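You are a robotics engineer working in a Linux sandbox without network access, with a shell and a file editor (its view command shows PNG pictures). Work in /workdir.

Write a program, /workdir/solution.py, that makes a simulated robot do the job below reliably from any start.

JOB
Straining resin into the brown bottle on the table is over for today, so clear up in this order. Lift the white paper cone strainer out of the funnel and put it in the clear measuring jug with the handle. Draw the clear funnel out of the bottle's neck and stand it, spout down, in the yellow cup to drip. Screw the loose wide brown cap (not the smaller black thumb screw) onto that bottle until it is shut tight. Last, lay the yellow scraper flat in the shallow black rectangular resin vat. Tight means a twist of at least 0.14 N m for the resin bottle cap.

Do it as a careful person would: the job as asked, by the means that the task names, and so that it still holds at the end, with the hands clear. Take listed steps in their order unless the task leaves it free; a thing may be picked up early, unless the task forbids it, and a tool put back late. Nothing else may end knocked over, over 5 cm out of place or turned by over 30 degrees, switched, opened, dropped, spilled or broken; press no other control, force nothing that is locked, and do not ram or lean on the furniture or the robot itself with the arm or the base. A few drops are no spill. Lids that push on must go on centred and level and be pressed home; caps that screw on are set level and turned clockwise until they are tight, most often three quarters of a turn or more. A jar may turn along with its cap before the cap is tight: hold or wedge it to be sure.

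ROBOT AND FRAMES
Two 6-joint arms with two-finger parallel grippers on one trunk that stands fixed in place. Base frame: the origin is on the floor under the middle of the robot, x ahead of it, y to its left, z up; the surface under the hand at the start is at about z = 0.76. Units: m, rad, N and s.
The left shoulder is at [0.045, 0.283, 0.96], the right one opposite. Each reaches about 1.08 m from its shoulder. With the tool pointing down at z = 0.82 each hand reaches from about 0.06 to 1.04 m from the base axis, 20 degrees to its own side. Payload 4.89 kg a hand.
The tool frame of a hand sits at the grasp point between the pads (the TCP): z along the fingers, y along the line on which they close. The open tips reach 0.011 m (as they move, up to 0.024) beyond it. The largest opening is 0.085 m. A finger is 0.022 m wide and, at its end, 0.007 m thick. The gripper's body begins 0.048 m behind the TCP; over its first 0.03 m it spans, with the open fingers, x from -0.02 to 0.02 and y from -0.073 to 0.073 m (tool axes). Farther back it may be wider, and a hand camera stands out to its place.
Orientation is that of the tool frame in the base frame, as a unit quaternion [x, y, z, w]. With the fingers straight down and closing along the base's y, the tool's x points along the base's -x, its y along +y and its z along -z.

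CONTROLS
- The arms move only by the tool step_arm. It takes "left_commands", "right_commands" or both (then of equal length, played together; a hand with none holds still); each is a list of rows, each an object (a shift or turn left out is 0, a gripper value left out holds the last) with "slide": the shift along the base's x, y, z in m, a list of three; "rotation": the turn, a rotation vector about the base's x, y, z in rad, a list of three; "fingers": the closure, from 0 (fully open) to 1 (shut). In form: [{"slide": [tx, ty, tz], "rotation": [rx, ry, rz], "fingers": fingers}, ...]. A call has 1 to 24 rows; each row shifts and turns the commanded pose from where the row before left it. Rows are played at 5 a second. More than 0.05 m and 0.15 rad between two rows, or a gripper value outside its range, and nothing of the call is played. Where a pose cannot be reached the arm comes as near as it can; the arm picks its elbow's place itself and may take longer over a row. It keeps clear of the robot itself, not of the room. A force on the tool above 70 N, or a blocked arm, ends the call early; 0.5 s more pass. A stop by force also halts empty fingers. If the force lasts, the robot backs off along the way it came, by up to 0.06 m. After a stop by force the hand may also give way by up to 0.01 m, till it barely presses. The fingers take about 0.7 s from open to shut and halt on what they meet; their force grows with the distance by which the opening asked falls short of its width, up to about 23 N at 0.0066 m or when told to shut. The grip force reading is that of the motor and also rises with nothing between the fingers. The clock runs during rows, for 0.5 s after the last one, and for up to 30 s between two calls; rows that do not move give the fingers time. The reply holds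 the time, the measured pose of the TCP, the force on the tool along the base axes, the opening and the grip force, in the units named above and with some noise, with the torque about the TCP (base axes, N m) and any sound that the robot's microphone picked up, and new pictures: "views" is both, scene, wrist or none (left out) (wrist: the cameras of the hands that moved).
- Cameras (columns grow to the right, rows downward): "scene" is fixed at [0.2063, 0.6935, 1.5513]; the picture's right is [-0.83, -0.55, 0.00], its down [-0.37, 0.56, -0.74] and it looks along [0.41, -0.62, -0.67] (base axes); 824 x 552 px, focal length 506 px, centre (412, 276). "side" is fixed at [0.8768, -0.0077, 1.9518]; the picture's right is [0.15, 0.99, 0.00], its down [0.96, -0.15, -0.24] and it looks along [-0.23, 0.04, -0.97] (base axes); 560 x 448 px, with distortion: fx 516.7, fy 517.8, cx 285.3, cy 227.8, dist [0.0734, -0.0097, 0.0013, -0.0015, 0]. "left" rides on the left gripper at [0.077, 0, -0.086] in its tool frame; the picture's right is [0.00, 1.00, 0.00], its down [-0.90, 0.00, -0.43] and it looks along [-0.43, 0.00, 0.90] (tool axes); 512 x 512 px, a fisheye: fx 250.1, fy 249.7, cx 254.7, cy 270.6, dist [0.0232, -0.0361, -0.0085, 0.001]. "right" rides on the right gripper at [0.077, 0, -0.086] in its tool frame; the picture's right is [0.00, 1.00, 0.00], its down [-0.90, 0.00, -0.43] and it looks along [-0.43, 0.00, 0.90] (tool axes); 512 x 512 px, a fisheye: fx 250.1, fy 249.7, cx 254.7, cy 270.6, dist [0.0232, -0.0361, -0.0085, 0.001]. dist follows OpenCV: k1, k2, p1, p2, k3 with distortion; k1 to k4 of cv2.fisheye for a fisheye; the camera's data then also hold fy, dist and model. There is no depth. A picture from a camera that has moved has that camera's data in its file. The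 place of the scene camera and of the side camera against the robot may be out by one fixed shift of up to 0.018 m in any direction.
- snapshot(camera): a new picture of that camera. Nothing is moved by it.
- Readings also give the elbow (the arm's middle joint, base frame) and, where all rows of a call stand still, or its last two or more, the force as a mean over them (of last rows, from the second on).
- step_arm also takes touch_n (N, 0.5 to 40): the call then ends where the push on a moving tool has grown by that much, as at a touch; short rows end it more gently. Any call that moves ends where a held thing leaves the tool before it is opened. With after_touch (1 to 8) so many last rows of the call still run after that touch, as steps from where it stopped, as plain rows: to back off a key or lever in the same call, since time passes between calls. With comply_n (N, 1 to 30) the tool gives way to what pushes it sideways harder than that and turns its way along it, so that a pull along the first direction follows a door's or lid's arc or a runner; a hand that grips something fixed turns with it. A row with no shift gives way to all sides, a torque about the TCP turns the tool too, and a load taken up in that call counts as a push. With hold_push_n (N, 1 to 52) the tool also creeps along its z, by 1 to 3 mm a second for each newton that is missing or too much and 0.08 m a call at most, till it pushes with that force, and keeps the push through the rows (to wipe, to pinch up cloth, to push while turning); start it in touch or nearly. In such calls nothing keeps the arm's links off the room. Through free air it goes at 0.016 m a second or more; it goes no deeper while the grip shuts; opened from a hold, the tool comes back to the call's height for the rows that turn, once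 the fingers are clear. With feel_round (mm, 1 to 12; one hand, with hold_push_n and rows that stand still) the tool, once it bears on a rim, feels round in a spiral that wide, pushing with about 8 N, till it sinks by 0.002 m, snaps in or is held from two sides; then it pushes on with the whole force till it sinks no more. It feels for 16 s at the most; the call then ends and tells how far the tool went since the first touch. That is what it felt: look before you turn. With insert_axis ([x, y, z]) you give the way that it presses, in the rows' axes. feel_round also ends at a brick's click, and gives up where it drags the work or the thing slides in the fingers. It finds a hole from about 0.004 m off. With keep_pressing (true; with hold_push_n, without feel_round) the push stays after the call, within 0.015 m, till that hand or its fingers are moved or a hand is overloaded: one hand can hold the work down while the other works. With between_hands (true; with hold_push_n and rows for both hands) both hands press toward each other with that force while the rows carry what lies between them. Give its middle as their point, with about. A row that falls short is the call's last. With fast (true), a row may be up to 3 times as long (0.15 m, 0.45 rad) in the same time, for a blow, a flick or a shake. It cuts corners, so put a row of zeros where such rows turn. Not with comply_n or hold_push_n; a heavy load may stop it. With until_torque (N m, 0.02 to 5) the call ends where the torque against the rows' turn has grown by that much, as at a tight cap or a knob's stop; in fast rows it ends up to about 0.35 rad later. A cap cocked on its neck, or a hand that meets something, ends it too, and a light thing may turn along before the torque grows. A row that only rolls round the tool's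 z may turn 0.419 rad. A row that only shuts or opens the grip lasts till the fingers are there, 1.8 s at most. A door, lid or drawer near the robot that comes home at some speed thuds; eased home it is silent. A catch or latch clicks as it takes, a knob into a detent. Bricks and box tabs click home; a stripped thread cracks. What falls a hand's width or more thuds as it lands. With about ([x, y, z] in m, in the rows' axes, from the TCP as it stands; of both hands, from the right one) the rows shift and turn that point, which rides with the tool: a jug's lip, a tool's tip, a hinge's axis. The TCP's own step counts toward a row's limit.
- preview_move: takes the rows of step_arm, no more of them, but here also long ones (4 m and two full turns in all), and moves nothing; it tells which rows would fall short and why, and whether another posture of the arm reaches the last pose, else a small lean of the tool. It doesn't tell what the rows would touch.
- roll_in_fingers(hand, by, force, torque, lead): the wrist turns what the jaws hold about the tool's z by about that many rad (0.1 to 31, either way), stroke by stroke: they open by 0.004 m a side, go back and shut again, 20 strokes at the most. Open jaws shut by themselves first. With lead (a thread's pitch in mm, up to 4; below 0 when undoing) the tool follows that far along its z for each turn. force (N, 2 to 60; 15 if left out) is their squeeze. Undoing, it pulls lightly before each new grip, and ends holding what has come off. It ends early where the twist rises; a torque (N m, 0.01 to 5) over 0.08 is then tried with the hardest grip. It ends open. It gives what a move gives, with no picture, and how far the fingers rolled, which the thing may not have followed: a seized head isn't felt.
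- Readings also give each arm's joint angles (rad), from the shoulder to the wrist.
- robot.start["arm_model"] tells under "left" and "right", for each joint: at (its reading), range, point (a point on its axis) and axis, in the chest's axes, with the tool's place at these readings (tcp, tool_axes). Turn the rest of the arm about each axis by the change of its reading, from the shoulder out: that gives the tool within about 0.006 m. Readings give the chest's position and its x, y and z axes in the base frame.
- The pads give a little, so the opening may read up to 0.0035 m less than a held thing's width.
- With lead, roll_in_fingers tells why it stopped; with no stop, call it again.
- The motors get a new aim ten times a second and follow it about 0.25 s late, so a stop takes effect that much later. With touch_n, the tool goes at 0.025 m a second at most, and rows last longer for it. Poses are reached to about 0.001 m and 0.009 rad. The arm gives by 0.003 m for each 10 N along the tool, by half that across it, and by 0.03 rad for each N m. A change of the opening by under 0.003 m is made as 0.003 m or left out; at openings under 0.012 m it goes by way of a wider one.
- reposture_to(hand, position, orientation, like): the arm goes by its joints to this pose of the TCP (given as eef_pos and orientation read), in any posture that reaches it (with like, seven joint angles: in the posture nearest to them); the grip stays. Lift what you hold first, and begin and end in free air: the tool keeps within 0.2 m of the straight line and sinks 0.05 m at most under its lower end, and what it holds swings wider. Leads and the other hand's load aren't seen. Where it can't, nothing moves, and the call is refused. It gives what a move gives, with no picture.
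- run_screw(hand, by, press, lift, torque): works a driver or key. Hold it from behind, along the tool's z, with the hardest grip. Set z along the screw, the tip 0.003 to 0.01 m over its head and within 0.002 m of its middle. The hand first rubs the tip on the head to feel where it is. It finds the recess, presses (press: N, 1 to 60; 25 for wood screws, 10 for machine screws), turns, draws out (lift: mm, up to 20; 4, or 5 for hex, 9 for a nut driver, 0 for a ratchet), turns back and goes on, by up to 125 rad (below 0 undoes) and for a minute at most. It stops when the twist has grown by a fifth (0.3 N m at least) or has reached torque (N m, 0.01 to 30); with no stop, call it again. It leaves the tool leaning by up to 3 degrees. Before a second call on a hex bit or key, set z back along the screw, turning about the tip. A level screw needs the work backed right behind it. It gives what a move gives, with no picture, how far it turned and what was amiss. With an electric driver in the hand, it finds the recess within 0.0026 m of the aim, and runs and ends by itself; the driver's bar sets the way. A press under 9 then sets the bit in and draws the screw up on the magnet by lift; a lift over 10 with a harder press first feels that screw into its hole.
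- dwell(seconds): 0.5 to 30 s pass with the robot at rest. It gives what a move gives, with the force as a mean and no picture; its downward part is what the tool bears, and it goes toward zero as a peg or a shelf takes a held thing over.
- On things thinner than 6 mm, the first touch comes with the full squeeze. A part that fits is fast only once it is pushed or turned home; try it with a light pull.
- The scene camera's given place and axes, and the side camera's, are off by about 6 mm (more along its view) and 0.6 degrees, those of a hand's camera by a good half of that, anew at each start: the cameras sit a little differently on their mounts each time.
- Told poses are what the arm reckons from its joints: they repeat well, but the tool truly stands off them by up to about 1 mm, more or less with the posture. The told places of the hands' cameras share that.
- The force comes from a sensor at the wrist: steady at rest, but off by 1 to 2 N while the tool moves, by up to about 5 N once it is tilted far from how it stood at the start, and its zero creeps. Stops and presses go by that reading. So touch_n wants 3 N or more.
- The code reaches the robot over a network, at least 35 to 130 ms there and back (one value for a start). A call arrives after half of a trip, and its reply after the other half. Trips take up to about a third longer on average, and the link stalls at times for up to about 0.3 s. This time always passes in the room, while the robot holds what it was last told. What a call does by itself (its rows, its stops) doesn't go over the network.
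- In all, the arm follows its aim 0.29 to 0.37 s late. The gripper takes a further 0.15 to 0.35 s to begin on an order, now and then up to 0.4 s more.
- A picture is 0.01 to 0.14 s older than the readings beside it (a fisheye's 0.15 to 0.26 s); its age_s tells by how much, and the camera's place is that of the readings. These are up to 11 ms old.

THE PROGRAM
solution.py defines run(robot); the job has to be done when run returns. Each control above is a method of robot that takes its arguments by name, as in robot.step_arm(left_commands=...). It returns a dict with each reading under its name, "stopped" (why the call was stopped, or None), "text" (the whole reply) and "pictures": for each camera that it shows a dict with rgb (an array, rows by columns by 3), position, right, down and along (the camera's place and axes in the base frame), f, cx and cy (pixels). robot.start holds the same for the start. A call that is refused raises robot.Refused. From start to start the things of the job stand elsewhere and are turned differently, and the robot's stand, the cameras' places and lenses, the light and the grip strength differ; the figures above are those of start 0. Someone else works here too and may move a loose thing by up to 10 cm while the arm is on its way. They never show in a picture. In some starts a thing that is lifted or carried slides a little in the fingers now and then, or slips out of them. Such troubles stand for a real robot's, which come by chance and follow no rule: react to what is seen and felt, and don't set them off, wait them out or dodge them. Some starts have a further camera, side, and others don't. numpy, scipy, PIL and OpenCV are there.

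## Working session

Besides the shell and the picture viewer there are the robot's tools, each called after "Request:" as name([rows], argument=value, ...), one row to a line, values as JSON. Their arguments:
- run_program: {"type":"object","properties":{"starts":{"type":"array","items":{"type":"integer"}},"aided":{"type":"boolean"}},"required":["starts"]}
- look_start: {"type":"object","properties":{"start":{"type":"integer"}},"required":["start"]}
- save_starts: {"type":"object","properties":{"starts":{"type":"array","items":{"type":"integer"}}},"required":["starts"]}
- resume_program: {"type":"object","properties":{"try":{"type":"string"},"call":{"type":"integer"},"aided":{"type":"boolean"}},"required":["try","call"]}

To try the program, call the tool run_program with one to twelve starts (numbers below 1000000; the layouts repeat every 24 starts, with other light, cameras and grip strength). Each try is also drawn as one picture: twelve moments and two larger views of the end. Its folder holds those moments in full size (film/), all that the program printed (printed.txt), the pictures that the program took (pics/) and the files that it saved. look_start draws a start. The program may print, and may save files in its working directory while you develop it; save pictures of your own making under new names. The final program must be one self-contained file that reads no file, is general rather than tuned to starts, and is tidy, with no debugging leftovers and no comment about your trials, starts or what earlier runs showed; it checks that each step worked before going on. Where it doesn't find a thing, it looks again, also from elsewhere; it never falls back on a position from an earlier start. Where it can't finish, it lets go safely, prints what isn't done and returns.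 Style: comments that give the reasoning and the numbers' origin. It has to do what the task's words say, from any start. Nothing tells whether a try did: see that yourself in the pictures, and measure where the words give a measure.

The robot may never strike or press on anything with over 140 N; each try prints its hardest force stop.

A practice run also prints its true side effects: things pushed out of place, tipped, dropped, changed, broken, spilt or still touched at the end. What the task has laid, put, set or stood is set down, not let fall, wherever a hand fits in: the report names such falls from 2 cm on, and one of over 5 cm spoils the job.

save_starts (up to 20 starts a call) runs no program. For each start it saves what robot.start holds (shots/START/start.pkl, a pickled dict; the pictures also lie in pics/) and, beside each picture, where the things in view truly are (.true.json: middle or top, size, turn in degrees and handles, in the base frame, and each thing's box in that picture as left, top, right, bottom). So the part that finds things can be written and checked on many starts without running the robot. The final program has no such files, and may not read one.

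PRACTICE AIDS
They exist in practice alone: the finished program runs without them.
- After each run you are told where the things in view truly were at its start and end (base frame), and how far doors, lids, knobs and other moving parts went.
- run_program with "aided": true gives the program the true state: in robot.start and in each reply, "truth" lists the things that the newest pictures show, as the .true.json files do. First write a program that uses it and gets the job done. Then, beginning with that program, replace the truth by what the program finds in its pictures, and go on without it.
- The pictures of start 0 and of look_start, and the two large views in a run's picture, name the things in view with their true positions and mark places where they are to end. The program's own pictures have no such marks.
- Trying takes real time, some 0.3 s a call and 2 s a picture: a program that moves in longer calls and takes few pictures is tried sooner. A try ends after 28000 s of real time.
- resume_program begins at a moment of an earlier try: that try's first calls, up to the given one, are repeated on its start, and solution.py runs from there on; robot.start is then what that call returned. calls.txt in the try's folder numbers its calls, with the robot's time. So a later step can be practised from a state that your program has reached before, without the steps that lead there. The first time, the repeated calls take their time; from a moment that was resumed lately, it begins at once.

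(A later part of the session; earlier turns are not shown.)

```bash
cd /workdir && cat src/60_cell.py
```

```text
# ---------------------------------------------------------------------------------------------
# The robot in its room: moving and looking
# ---------------------------------------------------------------------------------------------

OPEN = 0.085
SURE = 0.25         # the score from which a thing counts as found; things score 0.4 to 0.8 in the clear
STILL = 0.35        # the support from which it is still in its place; its edges give 0.45 or more, bare table 0.2


def closure(opening):
    """The gripper value for an opening."""
    return float(np.clip(1 - opening / 0.087, 0, 1)) if opening < OPEN else 0.0


def mirrored(hand, left_pose):
    return np.asarray(left_pose) * [1, SIDE[hand], 1, SIDE[hand], 1, SIDE[hand]]


def parking(hand):
    """Out of the other arm's way and clear of all things, with the camera on the middle of the table."""
    return mirrored(hand, [0.44, 0.44, 1.15, -0.7, 0.35, 0.0])


class Cell:
    """The robot, and what it knows of the room."""

    def __init__(self, robot):
        self.robot, self.reading = robot, robot.start
        self.mount = {hand: np.zeros(6) for hand in SIDE}
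        self.gain = {hand: 1.0 for hand in SIDE}
        self.things = {}                                # name: its pose, as last seen or carried to
        self.load = {hand: None for hand in SIDE}       # (name, its pose in the tool frame)
        self.lost = set()                               # names of the things that are not where they were
        self.unsettled = set()                          # names of those that have fallen, and must be set down anew
        self.clutter = None
        self.random = np.random.default_rng(0)

    # --- readings

    def call(self, control, **arguments):
        """Use one of the robot's controls, and keep track of what the hands carry."""
        try:
            self.reading = getattr(self.robot, control)(**arguments)
        except self.robot.Refused as refusal:
            raise Trouble(f"{control} was refused: {refusal}") from refusal
        for hand, load in self.load.items():
            if load:
                self.things[load[0]] = self.tool(hand) @ load[1]
            if load and f"({hand} hand): the held thing left" in str(self.reading["stopped"]):
                self.slipped(hand)
        return self.reading

    def slipped(self, hand):
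        """A load has left the fingers. Till it is found, it is taken to lie under them."""
        name, self.load[hand] = self.load[hand][0], None
        self.things[name] = standing(*self.things[name][:2, 3])
        self.lost.add(name)
        self.unsettled.add(name)
        raise Trouble(f"the {name} has slipped out of the fingers")

    def tool(self, hand):
        return frame(self.reading[f"{hand}_eef_pos"], Rotation.from_quat(self.reading[f"{hand}_orientation"]).as_matrix())

    def pose(self, hand):
        return poses_of(hand, self.tool(hand))[0]

    def opening(self, hand):
        return float(np.clip(self.reading[f"{hand}_width"], 0, OPEN))

    def body(self, hand, poses=None, opening=None, load=None):
        """The arm at some poses; as it is now, in whatever is left out."""
        load = self.load[hand] if load is None else load
        return Body(hand, self.pose(hand) if poses is None else poses, self.opening(hand) if opening is None else opening,
                    carry(load[1], bulk_points(load[0])) if load else np.zeros((0, 3)))

    # --- planning

    def cost(self, hand, poses, opening=None, load=None, touching=(), absent=(), parked=False):
        """How hemmed in the arm is at each pose; BLOCKED or more if it can't be there.

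        Fingers and load may meet what touching names; things in absent don't count. With parked, the
        other arm is taken to be parked by then.
        """
        load = self.load[hand] if load is None else load
        body = self.body(hand, poses, opening, load)
        behind = np.hstack([body.links, body.gripper])
        gaps = [body.slack, gap(body.gripper, body.forearm), body.gripper[..., 0].min(1) - 0.2]   # 0.2: the trunk
        for name, pose in self.things.items():
            if name not in absent and not (load and name == load[0]):
                spheres = behind if name in touching else body.all
                gaps.append((bulk_distance(name, pose, spheres[..., :3]) - spheres[..., 3]).min(1))
        spheres = behind if "table" in touching else body.all
        gaps.append((spheres[..., 2] - spheres[..., 3]).min(1) - TABLE)
        if self.clutter:
            # The clutter is known too large, so reaching up to 0.02 into it is costly but not ruled out.
            clear = (self.clutter.distance(body.all[..., :3]) - body.all[..., 3]).min(1)
            gaps.append(np.maximum(clear, (clear + 0.02) / 3))
        other = Body(OTHER[hand], parking(OTHER[hand]), OPEN) if parked else self.body(OTHER[hand], load=())
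        gaps.append(gap(body.all, other.all) - 0.01)
        return crowding(np.array(gaps)).sum(0)

    def route(self, hand, goal, **conditions):
        """Corners of a roomy way to the goal: the best of some plain ways, then bettered by random changes."""
        start = self.pose(hand)

        def best_of(ways):
            paths = [spaced([start, *way, goal], 0.02, 0.12) for way in ways]
            costs = self.cost(hand, np.concatenate(paths), **conditions)
            costs = np.split(costs, np.cumsum([len(path) for path in paths])[:-1])
            best = int(np.argmin([cost.sum() + 0.04 * len(cost) for cost in costs]))
            return ways[best], costs[best]

        ways = [[]]
        for height in (0.86, 0.94, 1.02, 1.1, 1.18):
            for pull in (0.0, 0.1, 0.2):        # towards the robot, to come out from under the lamp
                ends = [shifted(end, np.array([-np.clip(end[0] - 0.6, 0, pull), 0, max(height - end[2], 0)]))
                        for end in (start, goal)]
                ways += [ends, ends[:1], ends[1:]]
        way, cost = best_of(ways)
        for spread in (0.08, 0.08, 0.05, 0.05, 0.03, 0.03):
            if cost.max() < max(cost[0], cost[-1]) + 0.1 < BLOCKED:
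                break
            corners = np.array(way if len(way) > 1 else spaced([start, *way, goal], 0.01, 0.05))
            corners = corners if len(way) > 1 else corners[[len(corners) // 3, 2 * len(corners) // 3]]
            scale = spread * np.array([1, 1, 1, 3, 0, 0] if self.load[hand] else [1, 1, 1, 3, 2, 2])
            way, cost = best_of([way] + [list(corners + self.random.normal(size=corners.shape) * scale)
                                         for _ in range(30)])
        blocked = cost >= BLOCKED
        if blocked[-1] or blocked[np.argmin(blocked):].any():       # a way out of a tight spot is allowed
            raise NoWay(f"the {hand} arm has no clear way")
        return [*way, goal]

    # --- moving

    def rows(self, hand, poses):
        tools = np.r_[[self.tool(hand)], tools_of(poses)]
        turns = Rotation.from_matrix(tools[1:, :3, :3] @ np.swapaxes(tools[:-1, :3, :3], 1, 2)).as_rotvec()
        return [{"slide": slide.tolist(), "rotation": rotation.tolist()}
                for slide, rotation in zip(np.diff(tools[:, :3, 3], axis=0), turns)]

    def slide(self, hand, corners, step=0.035, opening=None, touch=None):
        """Go straight through the corners. With touch (N), stop at a touch and tell whether there was one."""
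        poses = []
        for a, b in zip([self.pose(hand), *corners], corners):
            poses += [a] * bool(poses) + list(spaced([a, b], step, 3.5 * step)[1:])     # a pause keeps a corner sharp
        options = {"touch_n": touch} if touch else {}
        for first in range(0, len(poses), 24):
            rows = self.rows(hand, poses[first:first + 24])
            if opening is not None:
                rows[0]["fingers"] = closure(opening)
            stopped = self.call("step_arm", **{f"{hand}_commands": rows}, **options)["stopped"]
            if stopped and touch and "as was asked" in stopped:
                return True
            if stopped:
                raise Trouble(f"the {hand} arm was stopped: {stopped}")
        if norm(self.pose(hand)[:3] - corners[-1][:3]) > 0.008:
            raise Trouble(f"the {hand} arm fell short")
        return False

    def go(self, hand, goal, opening=None, **conditions):
        """Go to a pose round whatever is in the way, more gently with a load."""
        widest = None if opening is None else max(opening, self.opening(hand))
        self.slide(hand, self.route(hand, goal, opening=widest, **conditions), 0.025 if self.load[hand] else 0.038, opening)

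    def set_fingers(self, hand, opening):
        self.call("step_arm", **{f"{hand}_commands": [{"fingers": closure(opening)}]})

    def park(self, hand):
        if norm(self.pose(hand) - parking(hand)) > 0.03:
            self.go(hand, parking(hand), None if self.load[hand] else OPEN)

    def park_both(self):
        """One arm may stand in the other's way, so the first gets a second turn."""
        with contextlib.suppress(NoWay):
            self.park("left")
        self.park("right")
        self.park("left")

    # --- looking

    def views_in_reading(self, hands):
        views = []
        for hand in hands:
            view = View(self.reading["pictures"][hand], self.tool(hand), self.opening(hand), self.mount[hand], self.gain[hand])
            view.hand, view.other_arm = hand, self.body(OTHER[hand], load=()).all[0]
            views.append(view)
        return views

    def look(self, *hands):
        """New pictures. A row at rest comes first, since a picture is up to 0.26 s older than its readings."""
        self.call("step_arm", views="wrist", **{f"{hand}_commands": [{}] for hand in hands})
        return self.views_in_reading(hands)

    def unblocked(self, name, views, place=None):
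        """The views less what stands before or in a thing at a place, or before the table if no place is given."""
        opaque = ["strainer", "funnel", "bottle", "cup", "cap"] + ["scraper"] * (place is not None)
        others = {other: pose for other, pose in self.things.items() if other in opaque and other not in {name, *self.lost}}
        inside = [other for other, pose in others.items()
                  if place is not None and norm((pose - place)[:2, 3]) < 0.03 and pose[2, 3] > place[2, 3]]
        bodies = {other: carry(pose, bulk_points(other)) for other, pose in others.items()}
        # The scraper's thin blade doesn't show against the vat's floor.
        sunk = [carry(place, BLADE)] if name == "scraper" and place is not None and self.in_vat(place) else []
        result = []
        for view in views:
            limit = np.inf if place is None else norm(carry(place, SHAPES[name].points).mean(0) - view.eye)
            before = [body for other, body in bodies.items() if other in inside or norm(body.mean(0) - view.eye) < limit]
            result.append(view.without(before + sunk, view.other_arm[norm(view.other_arm[:, :3] - view.eye) < limit]))
        return result

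    def in_vat(self, pose):
        return "vat" in self.things and bulk_distance("vat", self.things["vat"], pose[:3, 3]) < -0.003

    def pile(self, name):
        """The things that stand in or on one another with this one, itself among them, from the bottom up."""
        away = {load[0] for load in self.load.values() if load} | self.lost
        near = [other for other, pose in self.things.items() if other in SHAPES and other not in away
                and norm(pose[:2, 3] - self.things[name][:2, 3]) < 0.025]
        return sorted({name, *near}, key=lambda other: self.things[other][2, 3])

    def note(self, name, pose):
        """Keep a thing's new pose. If it has been moved, so has the rest of its pile."""
        shift = (pose - self.things[name])[:3, 3] * [1, 1, 0]
        for other in self.pile(name) if norm(shift) > 0.015 else []:
            self.things[other] = frame(shift) @ self.things[other]
        self.things[name] = pose

    def spot(self, name, views, far=0.115):
        """Find a thing again where it was, or as far from there as someone may have moved it."""
        shape, old = SHAPES[name], self.things[name]
        views = self.unblocked(name, views, old)
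        pose, support = fit(shape, old, views, freedom_of(old))
        other, score = find(name, views, old[2, 3], old[:2, 3], far) if tilt_of(old) < 0.5 else (None, 0)
        if score > SURE:
            yaw = azimuth(old[:3, 0]) - azimuth(other[:3, 0])      # of the yaws that look alike, take the nearest
            other = other @ standing(0, 0, np.round(yaw / shape.period) * shape.period if shape.period else yaw, 0)
            other, other_support = fit(shape, other, views, freedom_of(old))
            if other_support > 1.15 * support:
                pose, support = other, other_support
        if support < STILL:
            self.lost.add(name)
            raise Trouble(f"the {name} is not where it was")
        self.note(name, right_way_up(pose, views) if name == "cap" else pose)

    def check_load(self, hand, views):
        """See how the load sits in the fingers now; between the flat pads it may have slid or pivoted."""
        name, tool = self.load[hand][0], self.tool(hand)
        views = self.unblocked(name, views, self.things[name])
        slides = np.r_[[np.zeros(3)], 0.008 * heading(AROUND[::10]), 0.016 * heading(AROUND[::5])]
        changes = np.array([(x, 0, z, 0, 0, 0) for x, z, _ in slides] + [(0, 0, 0, 0, pivot, 0) for pivot in (-0.17, 0.17)])
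        poses, supports = zip(*(fit(SHAPES[name], moved(self.things[name], change, tool), views, IN_GRIP, 0.008, tool)
                                for change in changes))
        doubt = 0.04 * changes.any(1) + 3 * norm(changes[:, :3])        # in doubt, it has not moved
        self.things[name] = poses[np.argmax(supports - doubt)]
        self.load[hand] = name, np.linalg.inv(tool) @ self.things[name]
```

```bash
cd /workdir && cat src/70_job.py
```

```text
# ---------------------------------------------------------------------------------------------
# How each thing is handled
# ---------------------------------------------------------------------------------------------

# Heights of the things' lowest points where they rest.
STRAINER_IN_FUNNEL, STRAINER_IN_JUG = 0.917, 0.828
FUNNEL_IN_BOTTLE, FUNNEL_IN_CUP = 0.891, 0.792
CAP_ON_NECK = 0.915
VAT_FLOOR = 0.764


def tool_frame(place, pointing, closing):
    closing = unit(closing - pointing * (closing @ pointing))
    return frame(place, np.stack([np.cross(closing, pointing), closing, pointing], 1))


def strainer_grips():
    """The paper's wall pinched at the rim, fingers along the cone, away from the ears."""
    grips = []
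    for angle in np.radians([40, 57, 73, 90, 107, 123, 140]):
        for side in (0, np.pi):
            rim = strainer_rim(angle + side)
            normal = np.cross(rim, strainer_rim(angle + side + 0.01) - rim)
            grips += [(tool_frame(rim - 0.004 * unit(rim), -unit(rim), way * normal), 0.0) for way in (-1, 1)]
    return grips


def from_above(place, yaw, lean, opening, floor):
    """A grip with the tips' lower corners at the height floor, leaned about the line on which the fingers close."""
    pointing = np.sin(lean) * heading(yaw) - np.cos(lean) * UP
    height = floor + tip_reach(opening) * np.cos(lean) + 0.011 * abs(np.sin(lean))
    return tool_frame(np.array([*place, height]) - 0.015 * np.sin(lean) * heading(yaw), pointing, heading(yaw + np.pi / 2))


def funnel_grips():
    """The funnel's wall, which leans 29.5 degrees, pinched with the tips 0.018 down from the rim; its hanging tab
    lies under one of the strainer's ears, along x, so grips there cost more. Overturned, it is taken by its spout."""
    grips = []
    for out in heading(AROUND[::3]):
        pointing = -np.sin(0.515) * out - np.cos(0.515) * UP
        grips += [(tool_frame(0.042 * out + 0.086 * UP - 0.006 * pointing, pointing, way * out), 3.0 * (abs(out[0]) > 0.7))
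                  for way in (-1, 1)]
    return grips + [(OVERTURNED["funnel"] @ from_above((0, 0), yaw, lean, 0.012, 0.0635), 4 * abs(lean))
                    for yaw in AROUND[::3] for lean in (0, 0.2, -0.2, 0.4, -0.4)]


def cap_grips():
    """Across the cap from either end, with the tips 0.007 short of the other. They are leaned to reach farther, and
    steeply for a cap on its side; best the way that lowers the camera, which then sees the neck under the cap."""
    return [(end @ from_above((0, 0), yaw, lean, 0.043, max(0.007 - 0.01 * abs(lean), 0.0015)), max(4 * lean, -16 * lean))
            for end in (np.eye(4), OVERTURNED["cap"]) for yaw in AROUND[::3]
            for lean in (-0.35, -0.12, 0, 0.12, 0.25, 0.35, 0.45, 0.75, 1.05)]


def scraper_grips():
    """Across the handle near the scraper's middle of weight, with the tips 0.002 above the table."""
    return [(from_above((along, 0), yaw, lean, 0.023, 0.002), 2 * abs(lean) + 10 * abs(along - 0.015))
            for along in (0.003, 0.015, 0.03) for yaw in (0, np.pi) for lean in np.arange(-4, 5) * 0.12]


class Handling:
    """How a thing is taken and put.

    grips: tool frames in the thing's frame, each with a cost. opening: of the fingers on the way in.
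    width: the readings that a good grip gives. release: the opening that lets go.
    into: what it is put in, where it rests at the height rest; the hand aims for rest + short.
    play: how well it must be lined up. dip: how steeply the other hand best looks down at that.
    proud: how far any part of it may stand too high and it still rests properly.
    """

    def __init__(self, grips, opening, width, release, into, rest, short, play, dip, proud):
        self.grips, self.grip_costs = map(np.array, zip(*grips))
        self.opening, self.width, self.release = opening, width, release
        self.into, self.rest, self.short = into, rest, short
        self.play, self.dip, self.proud = play, dip, proud


# The two cones are let go just short of home, where they would wedge; the cap and the scraper go on till they touch.
HANDLING = {
    "strainer": Handling(strainer_grips(), 0.03, (0.0008, 0.007), 0.02, "jug", STRAINER_IN_JUG, 0.006, 0.006, 0.45, 0.025),
    "funnel": Handling(funnel_grips(), 0.028, (0.0008, 0.016), 0.016, "cup", FUNNEL_IN_CUP, 0.006, 0.004, 0.45, 0.018),
    "cap": Handling(cap_grips(), 0.066, (0.038, 0.047), 0.06, "bottle", CAP_ON_NECK, -0.002, 0.0008, 0.15, 0.007),
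    "scraper": Handling(scraper_grips(), 0.05, (0.016, 0.026), 0.038, "vat", VAT_FLOOR, -0.001, 0.0015, 0.6, 0.012),
}
BOTTLE_WIDTH = 0.069, 0.079
HOLDING_OUT = (0.62, 0.14, 1.12, 0.0, -0.9, -1.2)    # the left hand's pose for passing a thing to the right
HOVER = 0.07        # drawn back so far along the fingers, a hand has the grip's place in the middle of its picture


# ---------------------------------------------------------------------------------------------
# Taking and putting
# ---------------------------------------------------------------------------------------------

class Hands(Cell):

    def __init__(self, robot):
        super().__init__(robot)
        self.misses = []        # (name, grip) of grips that have failed

    def holder(self, name):
        return next((hand for hand, load in self.load.items() if load and load[0] == name), None)

    def holds(self, hand):
        name = self.load[hand][0]
        narrowest, widest = BOTTLE_WIDTH if name == "bottle" else HANDLING[name].width
        return narrowest < self.opening(hand) < widest

    def clear_of(self, others, bottom):
        """How far to lift a thing whose lowest point is at the height bottom, to be well clear of the others."""
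        tops = [self.things[other][2, 3] + BULK[other][-1][3] for other in others]
        return max(max(tops, default=TABLE) + 0.02 - bottom, 0.04)

    def way_out(self, name):
        """How far to lift a thing straight out of whatever it is in or on."""
        points = carry(self.things[name], bulk_points(name))
        bottom = points[:, 2].min()
        plumb_line = np.linspace(points.mean(0), [*points.mean(0)[:2], bottom - 0.015], 5)
        under = [other for other, pose in self.things.items()
                 if other in SHAPES and other != name and bulk_distance(other, pose, plumb_line).min() < 0]
        return self.clear_of(under, bottom) if under or bottom < TABLE + 0.02 else 0.0

    def places(self, name):
        """The poses in which a thing may be put down."""
        how = HANDLING[name]
        container = self.things[how.into]
        yaws = azimuth(container[:3, 0]) + (np.array([0, np.pi]) if name == "scraper" else AROUND[::3])
        return np.array([standing(*container[:2, 3], yaw, how.rest + how.short) for yaw in yaws])

    def placing_costs(self, hand, name, hold):
        """The hand's poses for putting a thing down at each of its places, and their costs with the way in and out."""
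        how = HANDLING[name]
        poses = poses_of(hand, self.places(name) @ np.linalg.inv(hold))
        way_in = np.r_[poses, shifted(poses, self.clear_of([how.into], how.rest) * UP)]
        costs = np.r_[self.cost(hand, way_in, how.release, (name, hold), (how.into, "table"), parked=True),
                      self.cost(hand, backed(poses, HOVER), how.release, (), absent=(name,), parked=True)]
        return poses, costs.reshape(3, -1).sum(0)

    def plan_pick(self, name, hands=SIDE):
        """The hand and the grip that leave most room, both at the thing and where it is to go."""
        how, pile, picks, best = HANDLING[name], self.pile(name), [], (np.inf, None, None)
        resting, lift = self.holder(name) is None, self.way_out(name)
        grip_costs = how.grip_costs + sum(2.0 * (abs(how.grips - grip)[:, :3, 3].max(1) < 0.025)
                                          * (abs(how.grips[:, :3, 1] @ grip[:3, 1]) > 0.85)
                                          for missed, grip in self.misses if missed == name)
        for hand in hands:
            poses = poses_of(hand, self.things[name] @ how.grips)
            keys = np.r_[poses, backed(poses, HOVER), shifted(poses, lift * UP)]
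            costs = self.cost(hand, keys, how.opening, (), (*pile, "table"), parked=resting).reshape(3, -1).sum(0)
            costs += grip_costs + 0.1 * abs(poses[:, 3] - Posture(hand, tools_of(poses)).plane)
            picks += zip(costs, [hand] * len(costs), how.grips, poses[:, 3])
        for cost, hand, grip, yaw in sorted(picks, key=lambda pick: pick[0]):
            if cost >= min(best[0], BLOCKED):
                break
            goals, later = self.placing_costs(hand, name, np.linalg.inv(grip))
            # A hand that can't put the thing in its place may still pass it on, as a last resort.
            cost += min((later + 0.1 * abs(goals[:, 3] - yaw)).min(), BLOCKED / 2 if resting else np.inf)
            if cost < best[0]:
                best = cost, hand, grip
        if best[0] >= BLOCKED:
            raise Trouble(f"no hand can get at the {name}")
        return best[1:]

    def close_on(self, hand, name, grip, opening):
        self.set_fingers(hand, 0)
        self.load[hand] = name, np.linalg.inv(self.tool(hand)) @ self.things[name]
        if not self.holds(hand):
            self.misses.append((name, grip))
            self.let_go(hand, opening)
            raise Trouble(f"the fingers missed the {name}")

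    def advance(self, hand, name, grip, now, then):
        """Go along the fingers from one distance before a grip to another, and stop if they meet anything."""
        pose = poses_of(hand, self.things[name] @ grip)[0]
        self.slide(hand, [backed(pose, now - 0.005), backed(pose, then)], 0.01, touch=3.5)
        if norm(self.pose(hand)[:3] - backed(pose, then)[:3]) > 0.004:
            self.misses.append((name, grip))
            self.draw_back(hand, HOVER - then)
            raise Trouble(f"the fingers met something on the way to the {name}")

    def grip(self, hand, name, grip, opening):
        """Take hold of a thing, with a fresh look before each stage of the way in. False if it lies otherwise."""
        planned = self.things[name] @ grip
        self.park(OTHER[hand])
        self.go(hand, backed(poses_of(hand, planned)[0], HOVER), opening)
        for now, then in ((HOVER, HOVER / 2), (HOVER / 2, 0), (0, 0)):
            self.spot(name, self.look(hand))
            seen = self.things[name] @ grip
            if abs(seen - planned)[:3, 3].max() > 0.012 or abs(seen - planned)[:3, :3].max() > 0.2:
                self.draw_back(hand, HOVER - now)
                return False
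            if now:
                self.advance(hand, name, grip, now, then)
        self.close_on(hand, name, grip, opening)
        return True

    def take(self, name):
        """Grip a thing with the hand that suits best, and return that hand."""
        for _ in range(4):
            hand, grip = self.plan_pick(name)
            if self.grip(hand, name, grip, HANDLING[name].opening):
                return hand
        raise Trouble(f"the {name} does not stay in place")

    def hand_over(self, giver):
        """Hold the load out for the other hand to take from the far end, which turns it over. Returns that hand."""
        name, taker = self.load[giver][0], OTHER[giver]
        opening = HANDLING[name].opening
        self.park(taker)
        self.go(giver, mirrored(giver, HOLDING_OUT))
        self.check_load(giver, self.look(*SIDE))
        grip = self.plan_pick(name, [taker])[1]
        self.go(taker, backed(poses_of(taker, self.things[name] @ grip)[0], HOVER), opening)
        self.advance(taker, name, grip, HOVER, 0)
        self.close_on(taker, name, grip, opening)
        self.let_go(giver, opening)
        return taker

    def lift(self, hand, height, step=0.012):
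        self.slide(hand, [shifted(self.pose(hand), height * UP)], step)

    def lift_clear(self, hand):
        height = self.way_out(self.load[hand][0])
        if height:
            self.lift(hand, height)

    def draw_back(self, hand, distance=HOVER):
        if distance:
            self.slide(hand, [backed(self.pose(hand), distance)], 0.015)

    def let_go(self, hand, opening):
        self.load[hand] = None
        self.set_fingers(hand, opening)
        self.draw_back(hand)

    def set_down(self, hand):
        """Lower the load onto a free spot between the containers, which is surely table, and let go as it touches."""
        name = self.load[hand][0]
        points = carry(self.things[name], bulk_points(name))
        corners = np.array([self.things[how.into][:3, 3] for how in HANDLING.values()])
        spots = self.random.dirichlet(np.ones(len(corners)), 300) @ corners
        poses = shifted(self.pose(hand), spots - [*points.mean(0)[:2], points[:, 2].min()])
        costs = self.cost(hand, poses, touching=("table",), parked=True) + 5 * norm(spots - corners.mean(0))
        goal = poses[np.argmin(costs + self.cost(hand, shifted(poses, 0.04 * UP), parked=True))]
        self.park(OTHER[hand])
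        self.go(hand, shifted(goal, 0.04 * UP))
        self.slide(hand, [shifted(goal, -0.02 * UP)], 0.005, touch=3)
        self.let_go(hand, HANDLING[name].opening)

    def watch(self, hand, target, dip, busy):
        """Have a hand look at a place from the side: clear of the other arm at the poses busy, and across the
        line on which that arm's camera looks. Where there is no room for that, it looks on from where it is."""
        way, distance, steeper = (np.ravel(a) for a in np.meshgrid(np.radians(np.arange(-135, 136, 15)),
                                                                  (0.22, 0.29, 0.38, 0.5, 0.7), (0, 0.2, 0.4)))
        slope = dip + steeper
        poses = np.c_[np.zeros((len(way), 3)), way, np.maximum(np.pi / 2 - slope - CAMERA_LEAN - 0.15, 0), 0 * way]
        sight = np.cos(slope)[:, None] * heading(way) - np.sin(slope)[:, None] * UP
        poses[:, :3] = target - distance[:, None] * sight - tools_of(poses)[:, :3, :3] @ CAMERA
        line = np.linspace(target - 0.07 * sight, target - distance[:, None] * sight, 12, axis=1)
        others = self.body(OTHER[hand], np.array(busy)).all.reshape(1, -1, 4)
        hidden = gap(np.dstack([line, np.zeros(line.shape[:2])]), others) < 0.015
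        for name, pose in self.things.items():
            if norm(pose[:2, 3] - target[:2]) > 0.025:
                hidden |= bulk_distance(name, pose, line).min(1) < 0.015
        costs = self.cost(hand, poses, OPEN, parked=True) + crowding(gap(self.body(hand, poses, OPEN).all, others) - 0.02)
        costs += 5 * hidden + 3 * distance + 2 * steeper
        costs += 2 * np.cos(way - azimuth(target - carry(tool_of(busy[0]), CAMERA))) ** 4
        for k in np.argsort(costs)[:3]:
            if costs[k] < BLOCKED:
                with contextlib.suppress(NoWay):
                    return self.go(hand, poses[k], OPEN)

    def line_up(self, name, into, views):
        """A level shift that betters how a held thing and its container were seen to lie to each other.

        Only what lies across each line of sight is used: there a thing's two flanks give its middle,
        and the camera's own errors are the same for both things.
        """
        lines, offsets = list(0.15 * np.eye(3)), [0.0] * 3      # a weak pull towards no shift
        freedom = np.array([0.005, 0.005, 0.002, 1e-5, 1e-5, 1e-5])
        for view in views:
            shifts = []
            for thing in (name, into):
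                old = self.things[thing]
                pose, support = fit(SHAPES[thing], old, self.unblocked(thing, [view], old), freedom, 0.006)
                shifts += [(pose - old)[:3, 3]] * (support > 0.3)
            if len(shifts) == 2:
                lines.append(unit(np.cross(self.things[into][:3, 3] - view.eye, UP)))
                offsets.append(lines[-1] @ (shifts[1] - shifts[0]))
        return np.linalg.lstsq(lines, offsets, rcond=None)[0]

    def aim(self, hand, choice):
        """The pose for putting the load down at one of its places, from new pictures of both."""
        name = self.load[hand][0]
        into, views = HANDLING[name].into, self.look(*SIDE)
        if not self.holds(hand):
            self.slipped(hand)
        self.check_load(hand, views)
        self.spot(into, views)
        pose = poses_of(hand, self.places(name)[choice] @ np.linalg.inv(self.load[hand][1]))[0]
        return shifted(pose, self.line_up(name, into, views))

    def bring(self, hand, height):
        """Carry the load to a height above its place and line it up. Returns which place, and the pose for it."""
        name, goal = self.load[hand][0], None
        how = HANDLING[name]
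        for _ in range(8):
            if goal is None:
                poses, costs = self.placing_costs(hand, name, self.load[hand][1])
                choice = np.argmin(costs + 0.1 * abs(poses[:, 3] - self.pose(hand)[3]))
                if costs[choice] >= BLOCKED:
                    raise Trouble(f"the {name} can't be brought to the {how.into}")
                goal = poses[choice]
                if norm(shifted(goal, height * UP) - self.pose(hand)) > 0.03:
                    self.park(OTHER[hand])
                    self.go(hand, shifted(goal, height * UP))
                self.watch(OTHER[hand], self.things[how.into][:3, 3] + BULK[how.into][-1][3] * UP, how.dip,
                           [self.pose(hand), goal, backed(goal, HOVER)])
            goal = self.aim(hand, choice)
            off = goal - self.pose(hand)
            if norm(off[:2]) > 0.02 or norm(off[3:]) > 0.25:
                goal = None
                continue
            self.slide(hand, [shifted(goal, height * UP)], 0.01)
            if norm(off[:2]) < how.play:
                break
        if goal is None:
            raise Trouble(f"the {how.into} does not stay in place")
        return choice, goal

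    def put(self, hand):
        """Let the load down into its place in two stages, looking after each, and let go only once it is there."""
        name = self.load[hand][0]
        how = HANDLING[name]
        height = self.clear_of([how.into], how.rest)
        for attempt in range(6):
            choice, goal = self.bring(hand, height)
            aside = np.r_[self.random.normal(size=2) * 0.0005 * attempt, 0]         # not the same miss again
            for stage in (height / 2 + 0.005, 0):
                touched = self.slide(hand, [shifted(goal, aside + stage * UP)], 0.005, touch=3)
                goal = self.aim(hand, choice)
                off = self.pose(hand) - goal
                if off[2] > stage + 0.008 or norm(off[:2]) > 0.012:         # on the rim it stays 0.013 or more too high
                    break
            else:
                if touched and how.short > 0:
                    self.lift(hand, 0.004)
                self.unsettled.discard(name)
                self.let_go(hand, how.release)
                self.things[name] = standing(*self.things[how.into][:2, 3], azimuth(self.things[name][:3, 0]), how.rest)
                return
            self.lift(hand, max(height - off[2], 0.005))
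        raise Trouble(f"the {name} does not go into the {how.into}")

    def in_place(self, name):
        """Whether a thing was last seen resting properly in its container."""
        how, pose, points = HANDLING[name], self.things[name], SHAPES[name].points
        return (name not in self.unsettled and norm(pose[:2, 3] - self.things[how.into][:2, 3]) < 0.025
                and (carry(pose, points) - points)[:, 2].max() < how.rest + how.proud)
```

```bash
cd /workdir && cat src/80_steps.py; cat dev/build.py; cat dev/hook.py
```

```text
# ---------------------------------------------------------------------------------------------
# The job
# ---------------------------------------------------------------------------------------------

# Poses of the left hand for looking over the table, mirrored for the right: high and near the robot, where
# nothing stands, and turned all ways, which is what calibrates the cameras.
TOUR = np.array([(0.55, 0.30, 1.13, -1.3, 0.15, 0), (0.60, 0.46, 1.15, -0.25, 0.55, 0), (0.58, 0.20, 1.28, 0, 1.1, 0),
                 (0.60, 0.17, 1.15, 0, 0.5, 0), (0.56, 0.20, 1.13, 1.3, 0.15, 0)])

USUAL_GREY = 82     # the median of a well exposed first picture; the things' colours are given for that exposure
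ATTEMPTS = 6        # at each step
TIGHT = 0.25        # N m: well over the 0.14 asked for, since the wrist's sensor is not exact

# What can hold each thing up, and at what height.
SEATS = {"strainer": {"funnel": STRAINER_IN_FUNNEL, "jug": STRAINER_IN_JUG}, "cap": {"bottle": CAP_ON_NECK},
         "funnel": {"bottle": FUNNEL_IN_BOTTLE, "cup": FUNNEL_IN_CUP}, "scraper": {"vat": VAT_FLOOR}}


class Job(Hands):

    def __init__(self, robot):
        super().__init__(robot)
        self.bottle_shift = np.zeros(3)     # how far the hands have moved the bottle from its place
        self.thread_taken = False           # whether the cap has gone down its thread

    def tour(self, hands, wider=0):
        """Pictures of the whole table from the given hands, so much farther out to the sides."""
        views = []
        for left in shifted(TOUR, np.tile([0, wider, 0], (len(TOUR), 1))):
            goals = {hand: mirrored(hand, left) for hand in hands}
            count = max(len(spaced([self.pose(hand), goal], 0.045, 0.14)) for hand, goal in goals.items())
            self.call("step_arm", views="wrist", **{
                f"{hand}_commands": self.rows(hand, np.linspace(self.pose(hand), goal, count)[1:]) + [{}] * 2
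                for hand, goal in goals.items()})
            views += self.views_in_reading(hands)
        return views

    def survey(self):
        """Look over the table with both hands, calibrate their cameras, and find everything."""
        self.gain = {hand: USUAL_GREY / max(np.median(self.reading["pictures"][hand]["rgb"]), 1) for hand in SIDE}
        views = self.views_in_reading(SIDE) + self.tour(SIDE)
        table = table_colour(views)
        for hand in SIDE:
            self.mount[hand] = calibrate([view for view in views if view.hand == hand], table)
        lamp = find_lamp(views)
        if lamp is not None:
            self.things.update({"lamp": lamp, "lamp stand": lamp @ frame([0.17, 0, 0])})
        wider = [0.14, 0.07]
        for name in ("strainer", "cup", "jug", "vat", "scraper", "cap"):        # tall things first: they hide others
            while True:
                pose, score = find(name, self.unblocked(name, views), STRAINER_IN_FUNNEL if name == "strainer" else TABLE)
                if score > SURE:
                    break
                if not wider:
                    raise Trouble(f"the {name} was not found")
                views += self.tour(SIDE, wider.pop())
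            self.things[name] = pose
            if name == "strainer":      # it hides what holds it
                self.things["funnel"] = frame((FUNNEL_IN_BOTTLE - STRAINER_IN_FUNNEL) * UP) @ pose
                self.things["bottle"] = standing(*pose[:2, 3])
        known = [carry(pose, bulk_points(name, 0.008)) for name, pose in self.things.items() if name in SHAPES]
        self.clutter = Clutter(*clutter_heights([view.without(known) for view in views], table))

    def on_table(self, name, views):
        """Poses in which a lost thing may lie on the table, with scores. After a fall it may lie any way up."""
        shape, fallen = SHAPES[name], name in self.unsettled
        guesses = candidates(shape, views, WORK_AREA, TABLE, 6)
        places = places_in(area_round(self.things[name][:2, 3], 0.35), shape.step)
        for attitude in FALLEN.get(name, []) if fallen else []:
            guesses += sweep(shape, views, places[self.clutter.distance(places + 0.02 * UP) > 0], attitude, 8)
        found = rated(shape, guesses, views)
        if fallen and name == "cap":
            found += [(pose @ OVERTURNED["cap"], score)
                      for pose, score in rated(OPEN_CAP, candidates(OPEN_CAP, views, WORK_AREA, TABLE, 6), views)]
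        # Bits of the other things on the table can look alike, so a find among them counts half.
        return [(pose, score * (0.5 if self.clutter.distance(carry(pose, shape.points)).mean() < 0 else 1))
                for pose, score in found]

    def search(self, name, views, sure):
        """Look for a lost thing on the table and in anything that can hold it. Tells whether it scored sure."""
        options = [(pose, score, None) for pose, score in self.on_table(name, self.unblocked(name, views))]
        for holder, height in SEATS.get(name, {}).items():
            seat = standing(*self.things[holder][:2, 3], 0, height)
            options.append((*find(name, self.unblocked(name, views, seat), height, seat[:2, 3], 0.115), holder))
        pose, score, holder = max(options, key=lambda option: option[1], default=(None, 0, None))
        if score > sure:
            if holder and norm((pose - self.things[holder])[:2, 3]) > 0.025:        # the two were moved together
                self.note(holder, frame((pose - self.things[holder])[:3, 3] * [1, 1, 0]) @ self.things[holder])
            self.things[name] = pose
            self.lost.remove(name)
        return score > sure

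    def recover(self):
        """After trouble: get both hands clear, and search for whatever is lost."""
        for hand in SIDE:
            with contextlib.suppress(Trouble):
                if self.load[hand] and not self.holds(hand):
                    self.slipped(hand)
                if self.load[hand]:
                    self.lift_clear(hand)
            here, back = self.cost(hand, np.array([self.pose(hand), backed(self.pose(hand), HOVER)]))
            if back < here and not self.load[hand]:
                self.draw_back(hand)
        self.park_both()
        views, wider = [], [0.14, 0.07, 0]
        for name in sorted(self.lost):
            while not (views and self.search(name, views, 1.8 * SURE if wider else SURE)):      # in doubt, look on
                if not wider:
                    raise Trouble(f"the {name} was not found again")
                views += self.tour([hand for hand in SIDE if not self.load[hand]], wider.pop())

    def persist(self, step):
        """Do a step, and after trouble take it up again, a few times."""
        for attempt in range(ATTEMPTS):
            try:
                if attempt:
                    self.recover()
                return step()
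            except Trouble:
                if attempt == ATTEMPTS - 1:
                    raise

    # --- strainer, funnel, scraper, and the cap as far as the neck

    def move(self, name):
        """Take a thing and put it in its container, going on from wherever that was left off."""
        hand = self.holder(name)
        if hand is None:
            if self.in_place(name):
                return
            in_funnel = name == "strainer" and "funnel" in self.pile(name)
            hand = self.take(name)
            if in_funnel:
                self.part_from_funnel(hand)
            self.lift_clear(hand)
        self.check_load(hand, self.look(hand))
        if self.placing_costs(hand, *self.load[hand])[1].min() >= BLOCKED:
            hand = self.hand_over(hand)
        self.put(hand)
        self.spot(name, self.look(*SIDE))
        if not self.in_place(name):
            raise Trouble(f"the {name} does not rest properly in the {HANDLING[name].into}")

    def funnel_seated(self, views):
        """Whether the funnel's outline fits better in the bottle's neck than hanging from the lifted strainer."""
        x, y = self.things["bottle"][:2, 3]
        cone = carry(self.things["strainer"], np.r_[[np.zeros(3)], strainer_rim(AROUND)])
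        views = [view.without([cone]) for view in views]
        freedom = np.array([0.005, 0.005, 0.001, 0.1, 0.1, 1])
        seated, *hanging = (fit(SHAPES["funnel"], standing(x, y, 0, FUNNEL_IN_BOTTLE + rise), views, freedom)[1]
                            for rise in (0, 0.014, 0.019, 0.024))
        return seated > min(1.2 * max(hanging), 0.54)       # a seated one gives 0.6 or more in a level view, else under 0.5

    def part_from_funnel(self, hand):
        """Wet paper clings. Lift it only so far that the funnel's spout stays in the neck, till the funnel is back down."""
        pose = self.pose(hand)
        self.watch(OTHER[hand], self.things["bottle"][:3, 3] + 0.2 * UP, 0.2, [pose, shifted(pose, 0.08 * UP)])
        self.lift(hand, 0.026, 0.006)
        for _ in range(10):
            self.call("dwell", seconds=5)
            if self.funnel_seated(self.look(OTHER[hand])):
                return
            self.call("step_arm", **{f"{hand}_commands": [{"slide": [0, 0, way * 0.012]} for way in (-1, 1) * 3]})
        raise Trouble("the funnel clings to the strainer")

    # --- screwing the cap

    def screwing_poses(self, hand, spots):
        """The hand upright on the cap over spots (n, 3), from one end of its last joint's travel to the other."""
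        poses = np.zeros((len(spots), 6))
        poses[:, :2], poses[:, 2] = spots[:, :2], CAP_ON_NECK + 0.029
        poses[:, 3] = Posture(hand, tools_of(poses)).plane
        return poses[:, None] + np.linspace(2.75, -2.75, 9)[:, None] * np.eye(6)[3]

    def plan_hold(self, hand):
        """How a hand best holds the bottle for the other to screw: (cost, hand, grip, a shift to a roomier spot)."""
        bottle, other, absent = self.things["bottle"], OTHER[hand], ("bottle", "cap")
        shifts = np.array([np.zeros(3)] + [far * way for far in (0.04, 0.08, 0.12, 0.16, 0.21) for way in heading(AROUND[::3])])
        screwing = self.screwing_poses(other, bottle[:3, 3] + shifts)
        costs = self.cost(other, np.r_[screwing, shifted(screwing, 0.04 * UP)].reshape(-1, 6), 0.06, absent=absent, parked=True)
        spot_costs = 2 * costs.reshape(2, len(shifts), -1).max((0, 2)) + 5 * norm(shifts) + 0.5 * shifts.any(1)
        grips = np.array([[*(bottle[:2, 3] - 0.004 * heading(way)[:2]), z, way, np.pi / 2 - pitch, 0.0]
                          for way in np.radians(np.arange(-120, 121, 8)) for z, pitch in ((0.85, 0.45), (0.862, 0.3))])
        way_in = self.cost(hand, np.r_[grips, backed(grips, 0.035), backed(grips, HOVER)], OPEN, absent=absent, parked=True)
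        way_in, options = way_in.reshape(3, -1).sum(0), []
        spots = np.argsort(spot_costs)[:30]
        screwers = self.body(other, screwing[spots].reshape(-1, 6), 0.06).all.reshape(len(spots), -1, 4)
        for j in np.argsort(way_in)[:14]:
            paths = shifted(grips[j], np.linspace([-self.bottle_shift], shifts[spots], 7, axis=1))
            grip = np.linalg.inv(bottle) @ tool_of(grips[j])
            costs = self.cost(hand, paths.reshape(-1, 6), 0.075, ("bottle", np.linalg.inv(grip)), ("table",), absent, True)
            costs = 2 * costs.reshape(len(spots), -1).max(1)
            costs += 2 * crowding(gap(Body(hand, paths[:, -1], 0.075).all, screwers) - 0.01) + spot_costs[spots]
            options.append((way_in[j] + costs.min(), hand, grip, shifts[spots[costs.argmin()]]))
        return min(options, key=lambda option: option[0])

    def shift_bottle(self, hand, shift):
        """Move the held bottle, just off the table, with its cap."""
        if norm(shift) > 0.01:
            pose = self.pose(hand)
            try:
                self.slide(hand, [shifted(pose, step) for step in (0.004 * UP, shift + 0.004 * UP, shift)], 0.01)
            finally:
                shift = (self.pose(hand) - pose)[:3] * [1, 1, 0]
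                self.bottle_shift = self.bottle_shift + shift
                self.things["cap"] = frame(shift) @ self.things["cap"]

    def close_bottle(self):
        """Set the cap on the neck. Then one hand holds the bottle, where there is room, and the other screws."""
        if not self.thread_taken:
            self.move("cap")
        for _ in range(4):
            cost, holder, grip, shift = min(map(self.plan_hold, SIDE), key=lambda option: option[0])
            if cost >= BLOCKED:
                raise Trouble("there is no room to hold the bottle")
            if self.grip(holder, "bottle", grip, OPEN):
                break
        else:
            raise Trouble("the bottle does not stay in place")
        try:
            self.shift_bottle(holder, shift)
            self.screw(OTHER[holder])
            self.park(OTHER[holder])
            self.shift_bottle(holder, -self.bottle_shift)
        finally:
            self.let_go(holder, OPEN)

    def screw(self, hand):
        """Turn the cap on the held bottle till it is tight, and check that it has gone down its thread."""
        pose = self.screwing_poses(hand, self.things["bottle"][None, :3, 3])[0, 4]
        above = shifted(pose, 0.04 * UP)
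        self.go(hand, above, 0.06)
        self.spot("cap", self.look(hand), 0.03)
        pose[:2], height = self.things["cap"][:2, 3], self.things["cap"][2, 3]
        self.slide(hand, [shifted(pose, 0.035 * UP), pose], 0.01)
        reply = self.call("roll_in_fingers", hand=hand, by=14, force=20, torque=TIGHT, lead=4)
        self.slide(hand, [shifted(self.pose(hand), 0.04 * UP), above], 0.02, 0.06)
        self.spot("cap", self.look(hand), 0.03)
        tight = "torque asked" in str(reply["stopped"])
        # A cocked cap jams at once or turns for ever, and doesn't sink; one on its thread sinks by 0.005.
        self.thread_taken |= (tight and reply["fingers rolled"] > 3) or height - self.things["cap"][2, 3] > 0.003
        if not self.thread_taken:
            self.unsettled.add("cap")
            raise Trouble("the cap does not take the thread")
        if not tight:
            raise Trouble("the cap is not tight")

    def give_up(self):
        """Leave nothing in the fingers, and the hands out of the way."""
        for hand in SIDE:
            with contextlib.suppress(Trouble):
                if self.load[hand]:
                    self.lift_clear(hand)
                    self.set_down(hand)
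        with contextlib.suppress(Trouble):
            self.park_both()


def run(robot):
    job = Job(robot)
    steps = [("put the strainer in the jug", lambda: job.move("strainer")),
             ("stand the funnel in the cup", lambda: job.move("funnel")),
             ("screw the cap onto the bottle", job.close_bottle),
             ("lay the scraper in the vat", lambda: job.move("scraper")),
             ("take the hands away", job.park_both)]
    try:
        job.survey()
        while steps:
            job.persist(steps[0][1])
            steps.pop(0)
    except Trouble as trouble:
        job.give_up()
        print(f"Not done, because {trouble}:", "; ".join(words for words, _ in steps))
import glob,sys
src=''.join(open(f).read() for f in sorted(glob.glob('/workdir/src/*.py'))).rstrip('\n')+'\n'
open('/workdir/dev/sol.py','w').write(src)
if len(sys.argv)>1:
    if sys.argv[1]!='final': src+='\n\n'+'\n'.join(open(f).read() for f in sys.argv[1:])
    open('/workdir/solution.py','w').write(src)
# ---- development hook (not part of the final program)
import time as _time, json as _json, pickle as _pickle
_TN={'strainer':'paint strainer','funnel':'funnel','cup':'plastic cup','jug':'measuring jug','bottle':'grey resin bottle','cap':'resin bottle cap','vat':'resin vat','scraper':'plastic scraper'}
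_MID={'strainer':0.063,'funnel':0.043,'cup':0.05,'jug':0.072,'bottle':0.084,'cap':0.011,'vat':0.0135,'scraper':0.005}
_LOG=open('log.txt','w'); _N=[0]
def _log(*a): print(*a,file=_LOG,flush=True)
def _truth(r):
    t=r.get('truth') or []
    if isinstance(t,dict): t=t.get('things',t)
    return {x['name']:x for x in t}
def _err(job,name):
    t=_truth(job.reading).get(_TN.get(name))
    if name not in job.things: return ''
    p=job.things[name]; s=f'{name} {p[:3,3].round(3).tolist()} tilt {np.degrees(tilt_of(p)):.0f} yaw {np.degrees(azimuth(p[:3,0])):.0f}'
    if not t: return s
    c=np.array(t['centre'],float)
    if name=='jug': c-=0.0145*heading(np.radians(t['yaw']))
    if name=='funnel': c-=0.0045*heading(np.radians(t['yaw']))
    return s+f" | err {((carry(p,_MID[name]*UP)-c)*1000).round().astype(int).tolist()} tilt {t['tilt']} yaw {t['yaw']}"
def _fmt(x):
    if isinstance(x,np.ndarray): return str(x.round(4 if abs(x).max()<0.02 else 3).tolist()) if x.size<=6 else '.'
    if isinstance(x,(float,np.floating)): return f'{x:.3f}'
    if isinstance(x,(tuple,list)): return '('+' '.join(_fmt(y) for y in x)+')' if len(x)<7 else '..'
    if isinstance(x,(str,int,bool,np.bool_)) or x is None: return str(x)
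    return '.'
def _wrap(cls,n,after=None):
    if not hasattr(cls,n): return
    f=getattr(cls,n)
    def g(self,*a,**k):
        t=_time.process_time()
        try: r=f(self,*a,**k)
        except Exception as e:
            _log(f'#{_N[0]} {n}',_fmt(a),'RAISED',repr(e)[:200]); raise
        _log(f"#{_N[0]} t{self.reading['time']:.0f} {n}",_fmt([x for x in a if not isinstance(x,list)]),'->',_fmt(r),after(self,*a,**k) if after else '',f'cpu {_time.process_time()-t:.1f}' if _time.process_time()-t>1 else '')
        return r
    setattr(cls,n,g)
_call=Cell.call; _STATE={}
def _c(self,control,**k):
    _N[0]+=1
    r=_call(self,control,**k)
    extra=[l for l in r.get('text','').split('\n') if l and 'joints allow' not in l and not l.startswith(('left_','right_','chest','time'))]
    if extra:
        if 'as was asked' in extra[0]: extra[0]='touch'
        _log(f'#{_N[0]}',control,'STOP',extra[:4],[np.round(r[h+'_eef_pos'],3).tolist() for h in SIDE if h+'_commands' in k or k.get('hand')==h])
    if control=='roll_in_fingers': _log('   keys',[k for k in r if not k.startswith(('left','right','chest'))])
    if r.get('pictures'):
        _STATE[_N[0]]=dict(things={n:p.copy() for n,p in self.things.items()},load=dict(self.load),mount=dict(self.mount),reading={k:v for k,v in r.items() if k!='pictures'})
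        _pickle.dump(_STATE,open('state.pkl','wb'))
    return r
Cell.call=_c
_cm=colour_match; _SC=[]
def colour_match(shape,pose,views):
    r=_cm(shape,pose,views); _SC.append((round(_FS[-1],2),round(r,2))); return r
_fit=fit; _FS=[0]
def fit(*a,**k):
    r=_fit(*a,**k); _FS.append(r[1]); return r
def _scores():
    s=sorted(set(_SC),key=lambda x:-x[0]*x[1])[:2]; del _SC[:]; return str(s)
_spot=Cell.spot
def _sp(self,*a,**k):
    n=len(_FS); del _SC[:]
    try: _spot(self,*a,**k)
    except Trouble:
        _log('   sup',np.round([_FS[n],_FS[-1]],2),_err(self,a[0]),_scores()); raise
    return float(_FS[n])
Cell.spot=_sp
_wrap(Job,'spot',lambda s,n,*a,**k:_err(s,n))
_ck=Cell.check_load
def _ck2(self,*a): _ck(self,*a); return float(max(_FS[-21:]))
Cell.check_load=_ck2
_wrap(Job,'check_load',lambda s,h,*a,**k:(_err(s,s.load[h][0]) if s.load[h] else 'LOST')+f' w {s.opening(h):.4f}')
_wrap(Job,'survey',lambda s:_pickle.dump((s.things,s.clutter.field,s.clutter.origin,s.mount),open('survey.pkl','wb')) or _scores()[:0]+' '.join(f'{n} {p[:2,3].round(3).tolist()}' for n,p in s.things.items()))
_wrap(Job,'funnel_seated',lambda s,*a,**k:str((_truth(s.reading).get('funnel') or {}).get('foot_top_z'))+f' {np.round(_FS[-4:],2)}')
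_wrap(Job,'grip',lambda s,h,*a,**k:f'w {s.opening(h):.4f}')
_wrap(Job,'line_up',lambda s,*a,**k:f'{np.round(_FS[-4:],2)}')
for _n in ('hand_over','set_down','plan_pick','plan_hold','move','put','close_bottle','bring','watch','recover','screw'): _wrap(Job,_n)
_wrap(Job,'search',lambda s,n,*a,**k:'NOTE '+_err(s,n)+' '+_scores())
```

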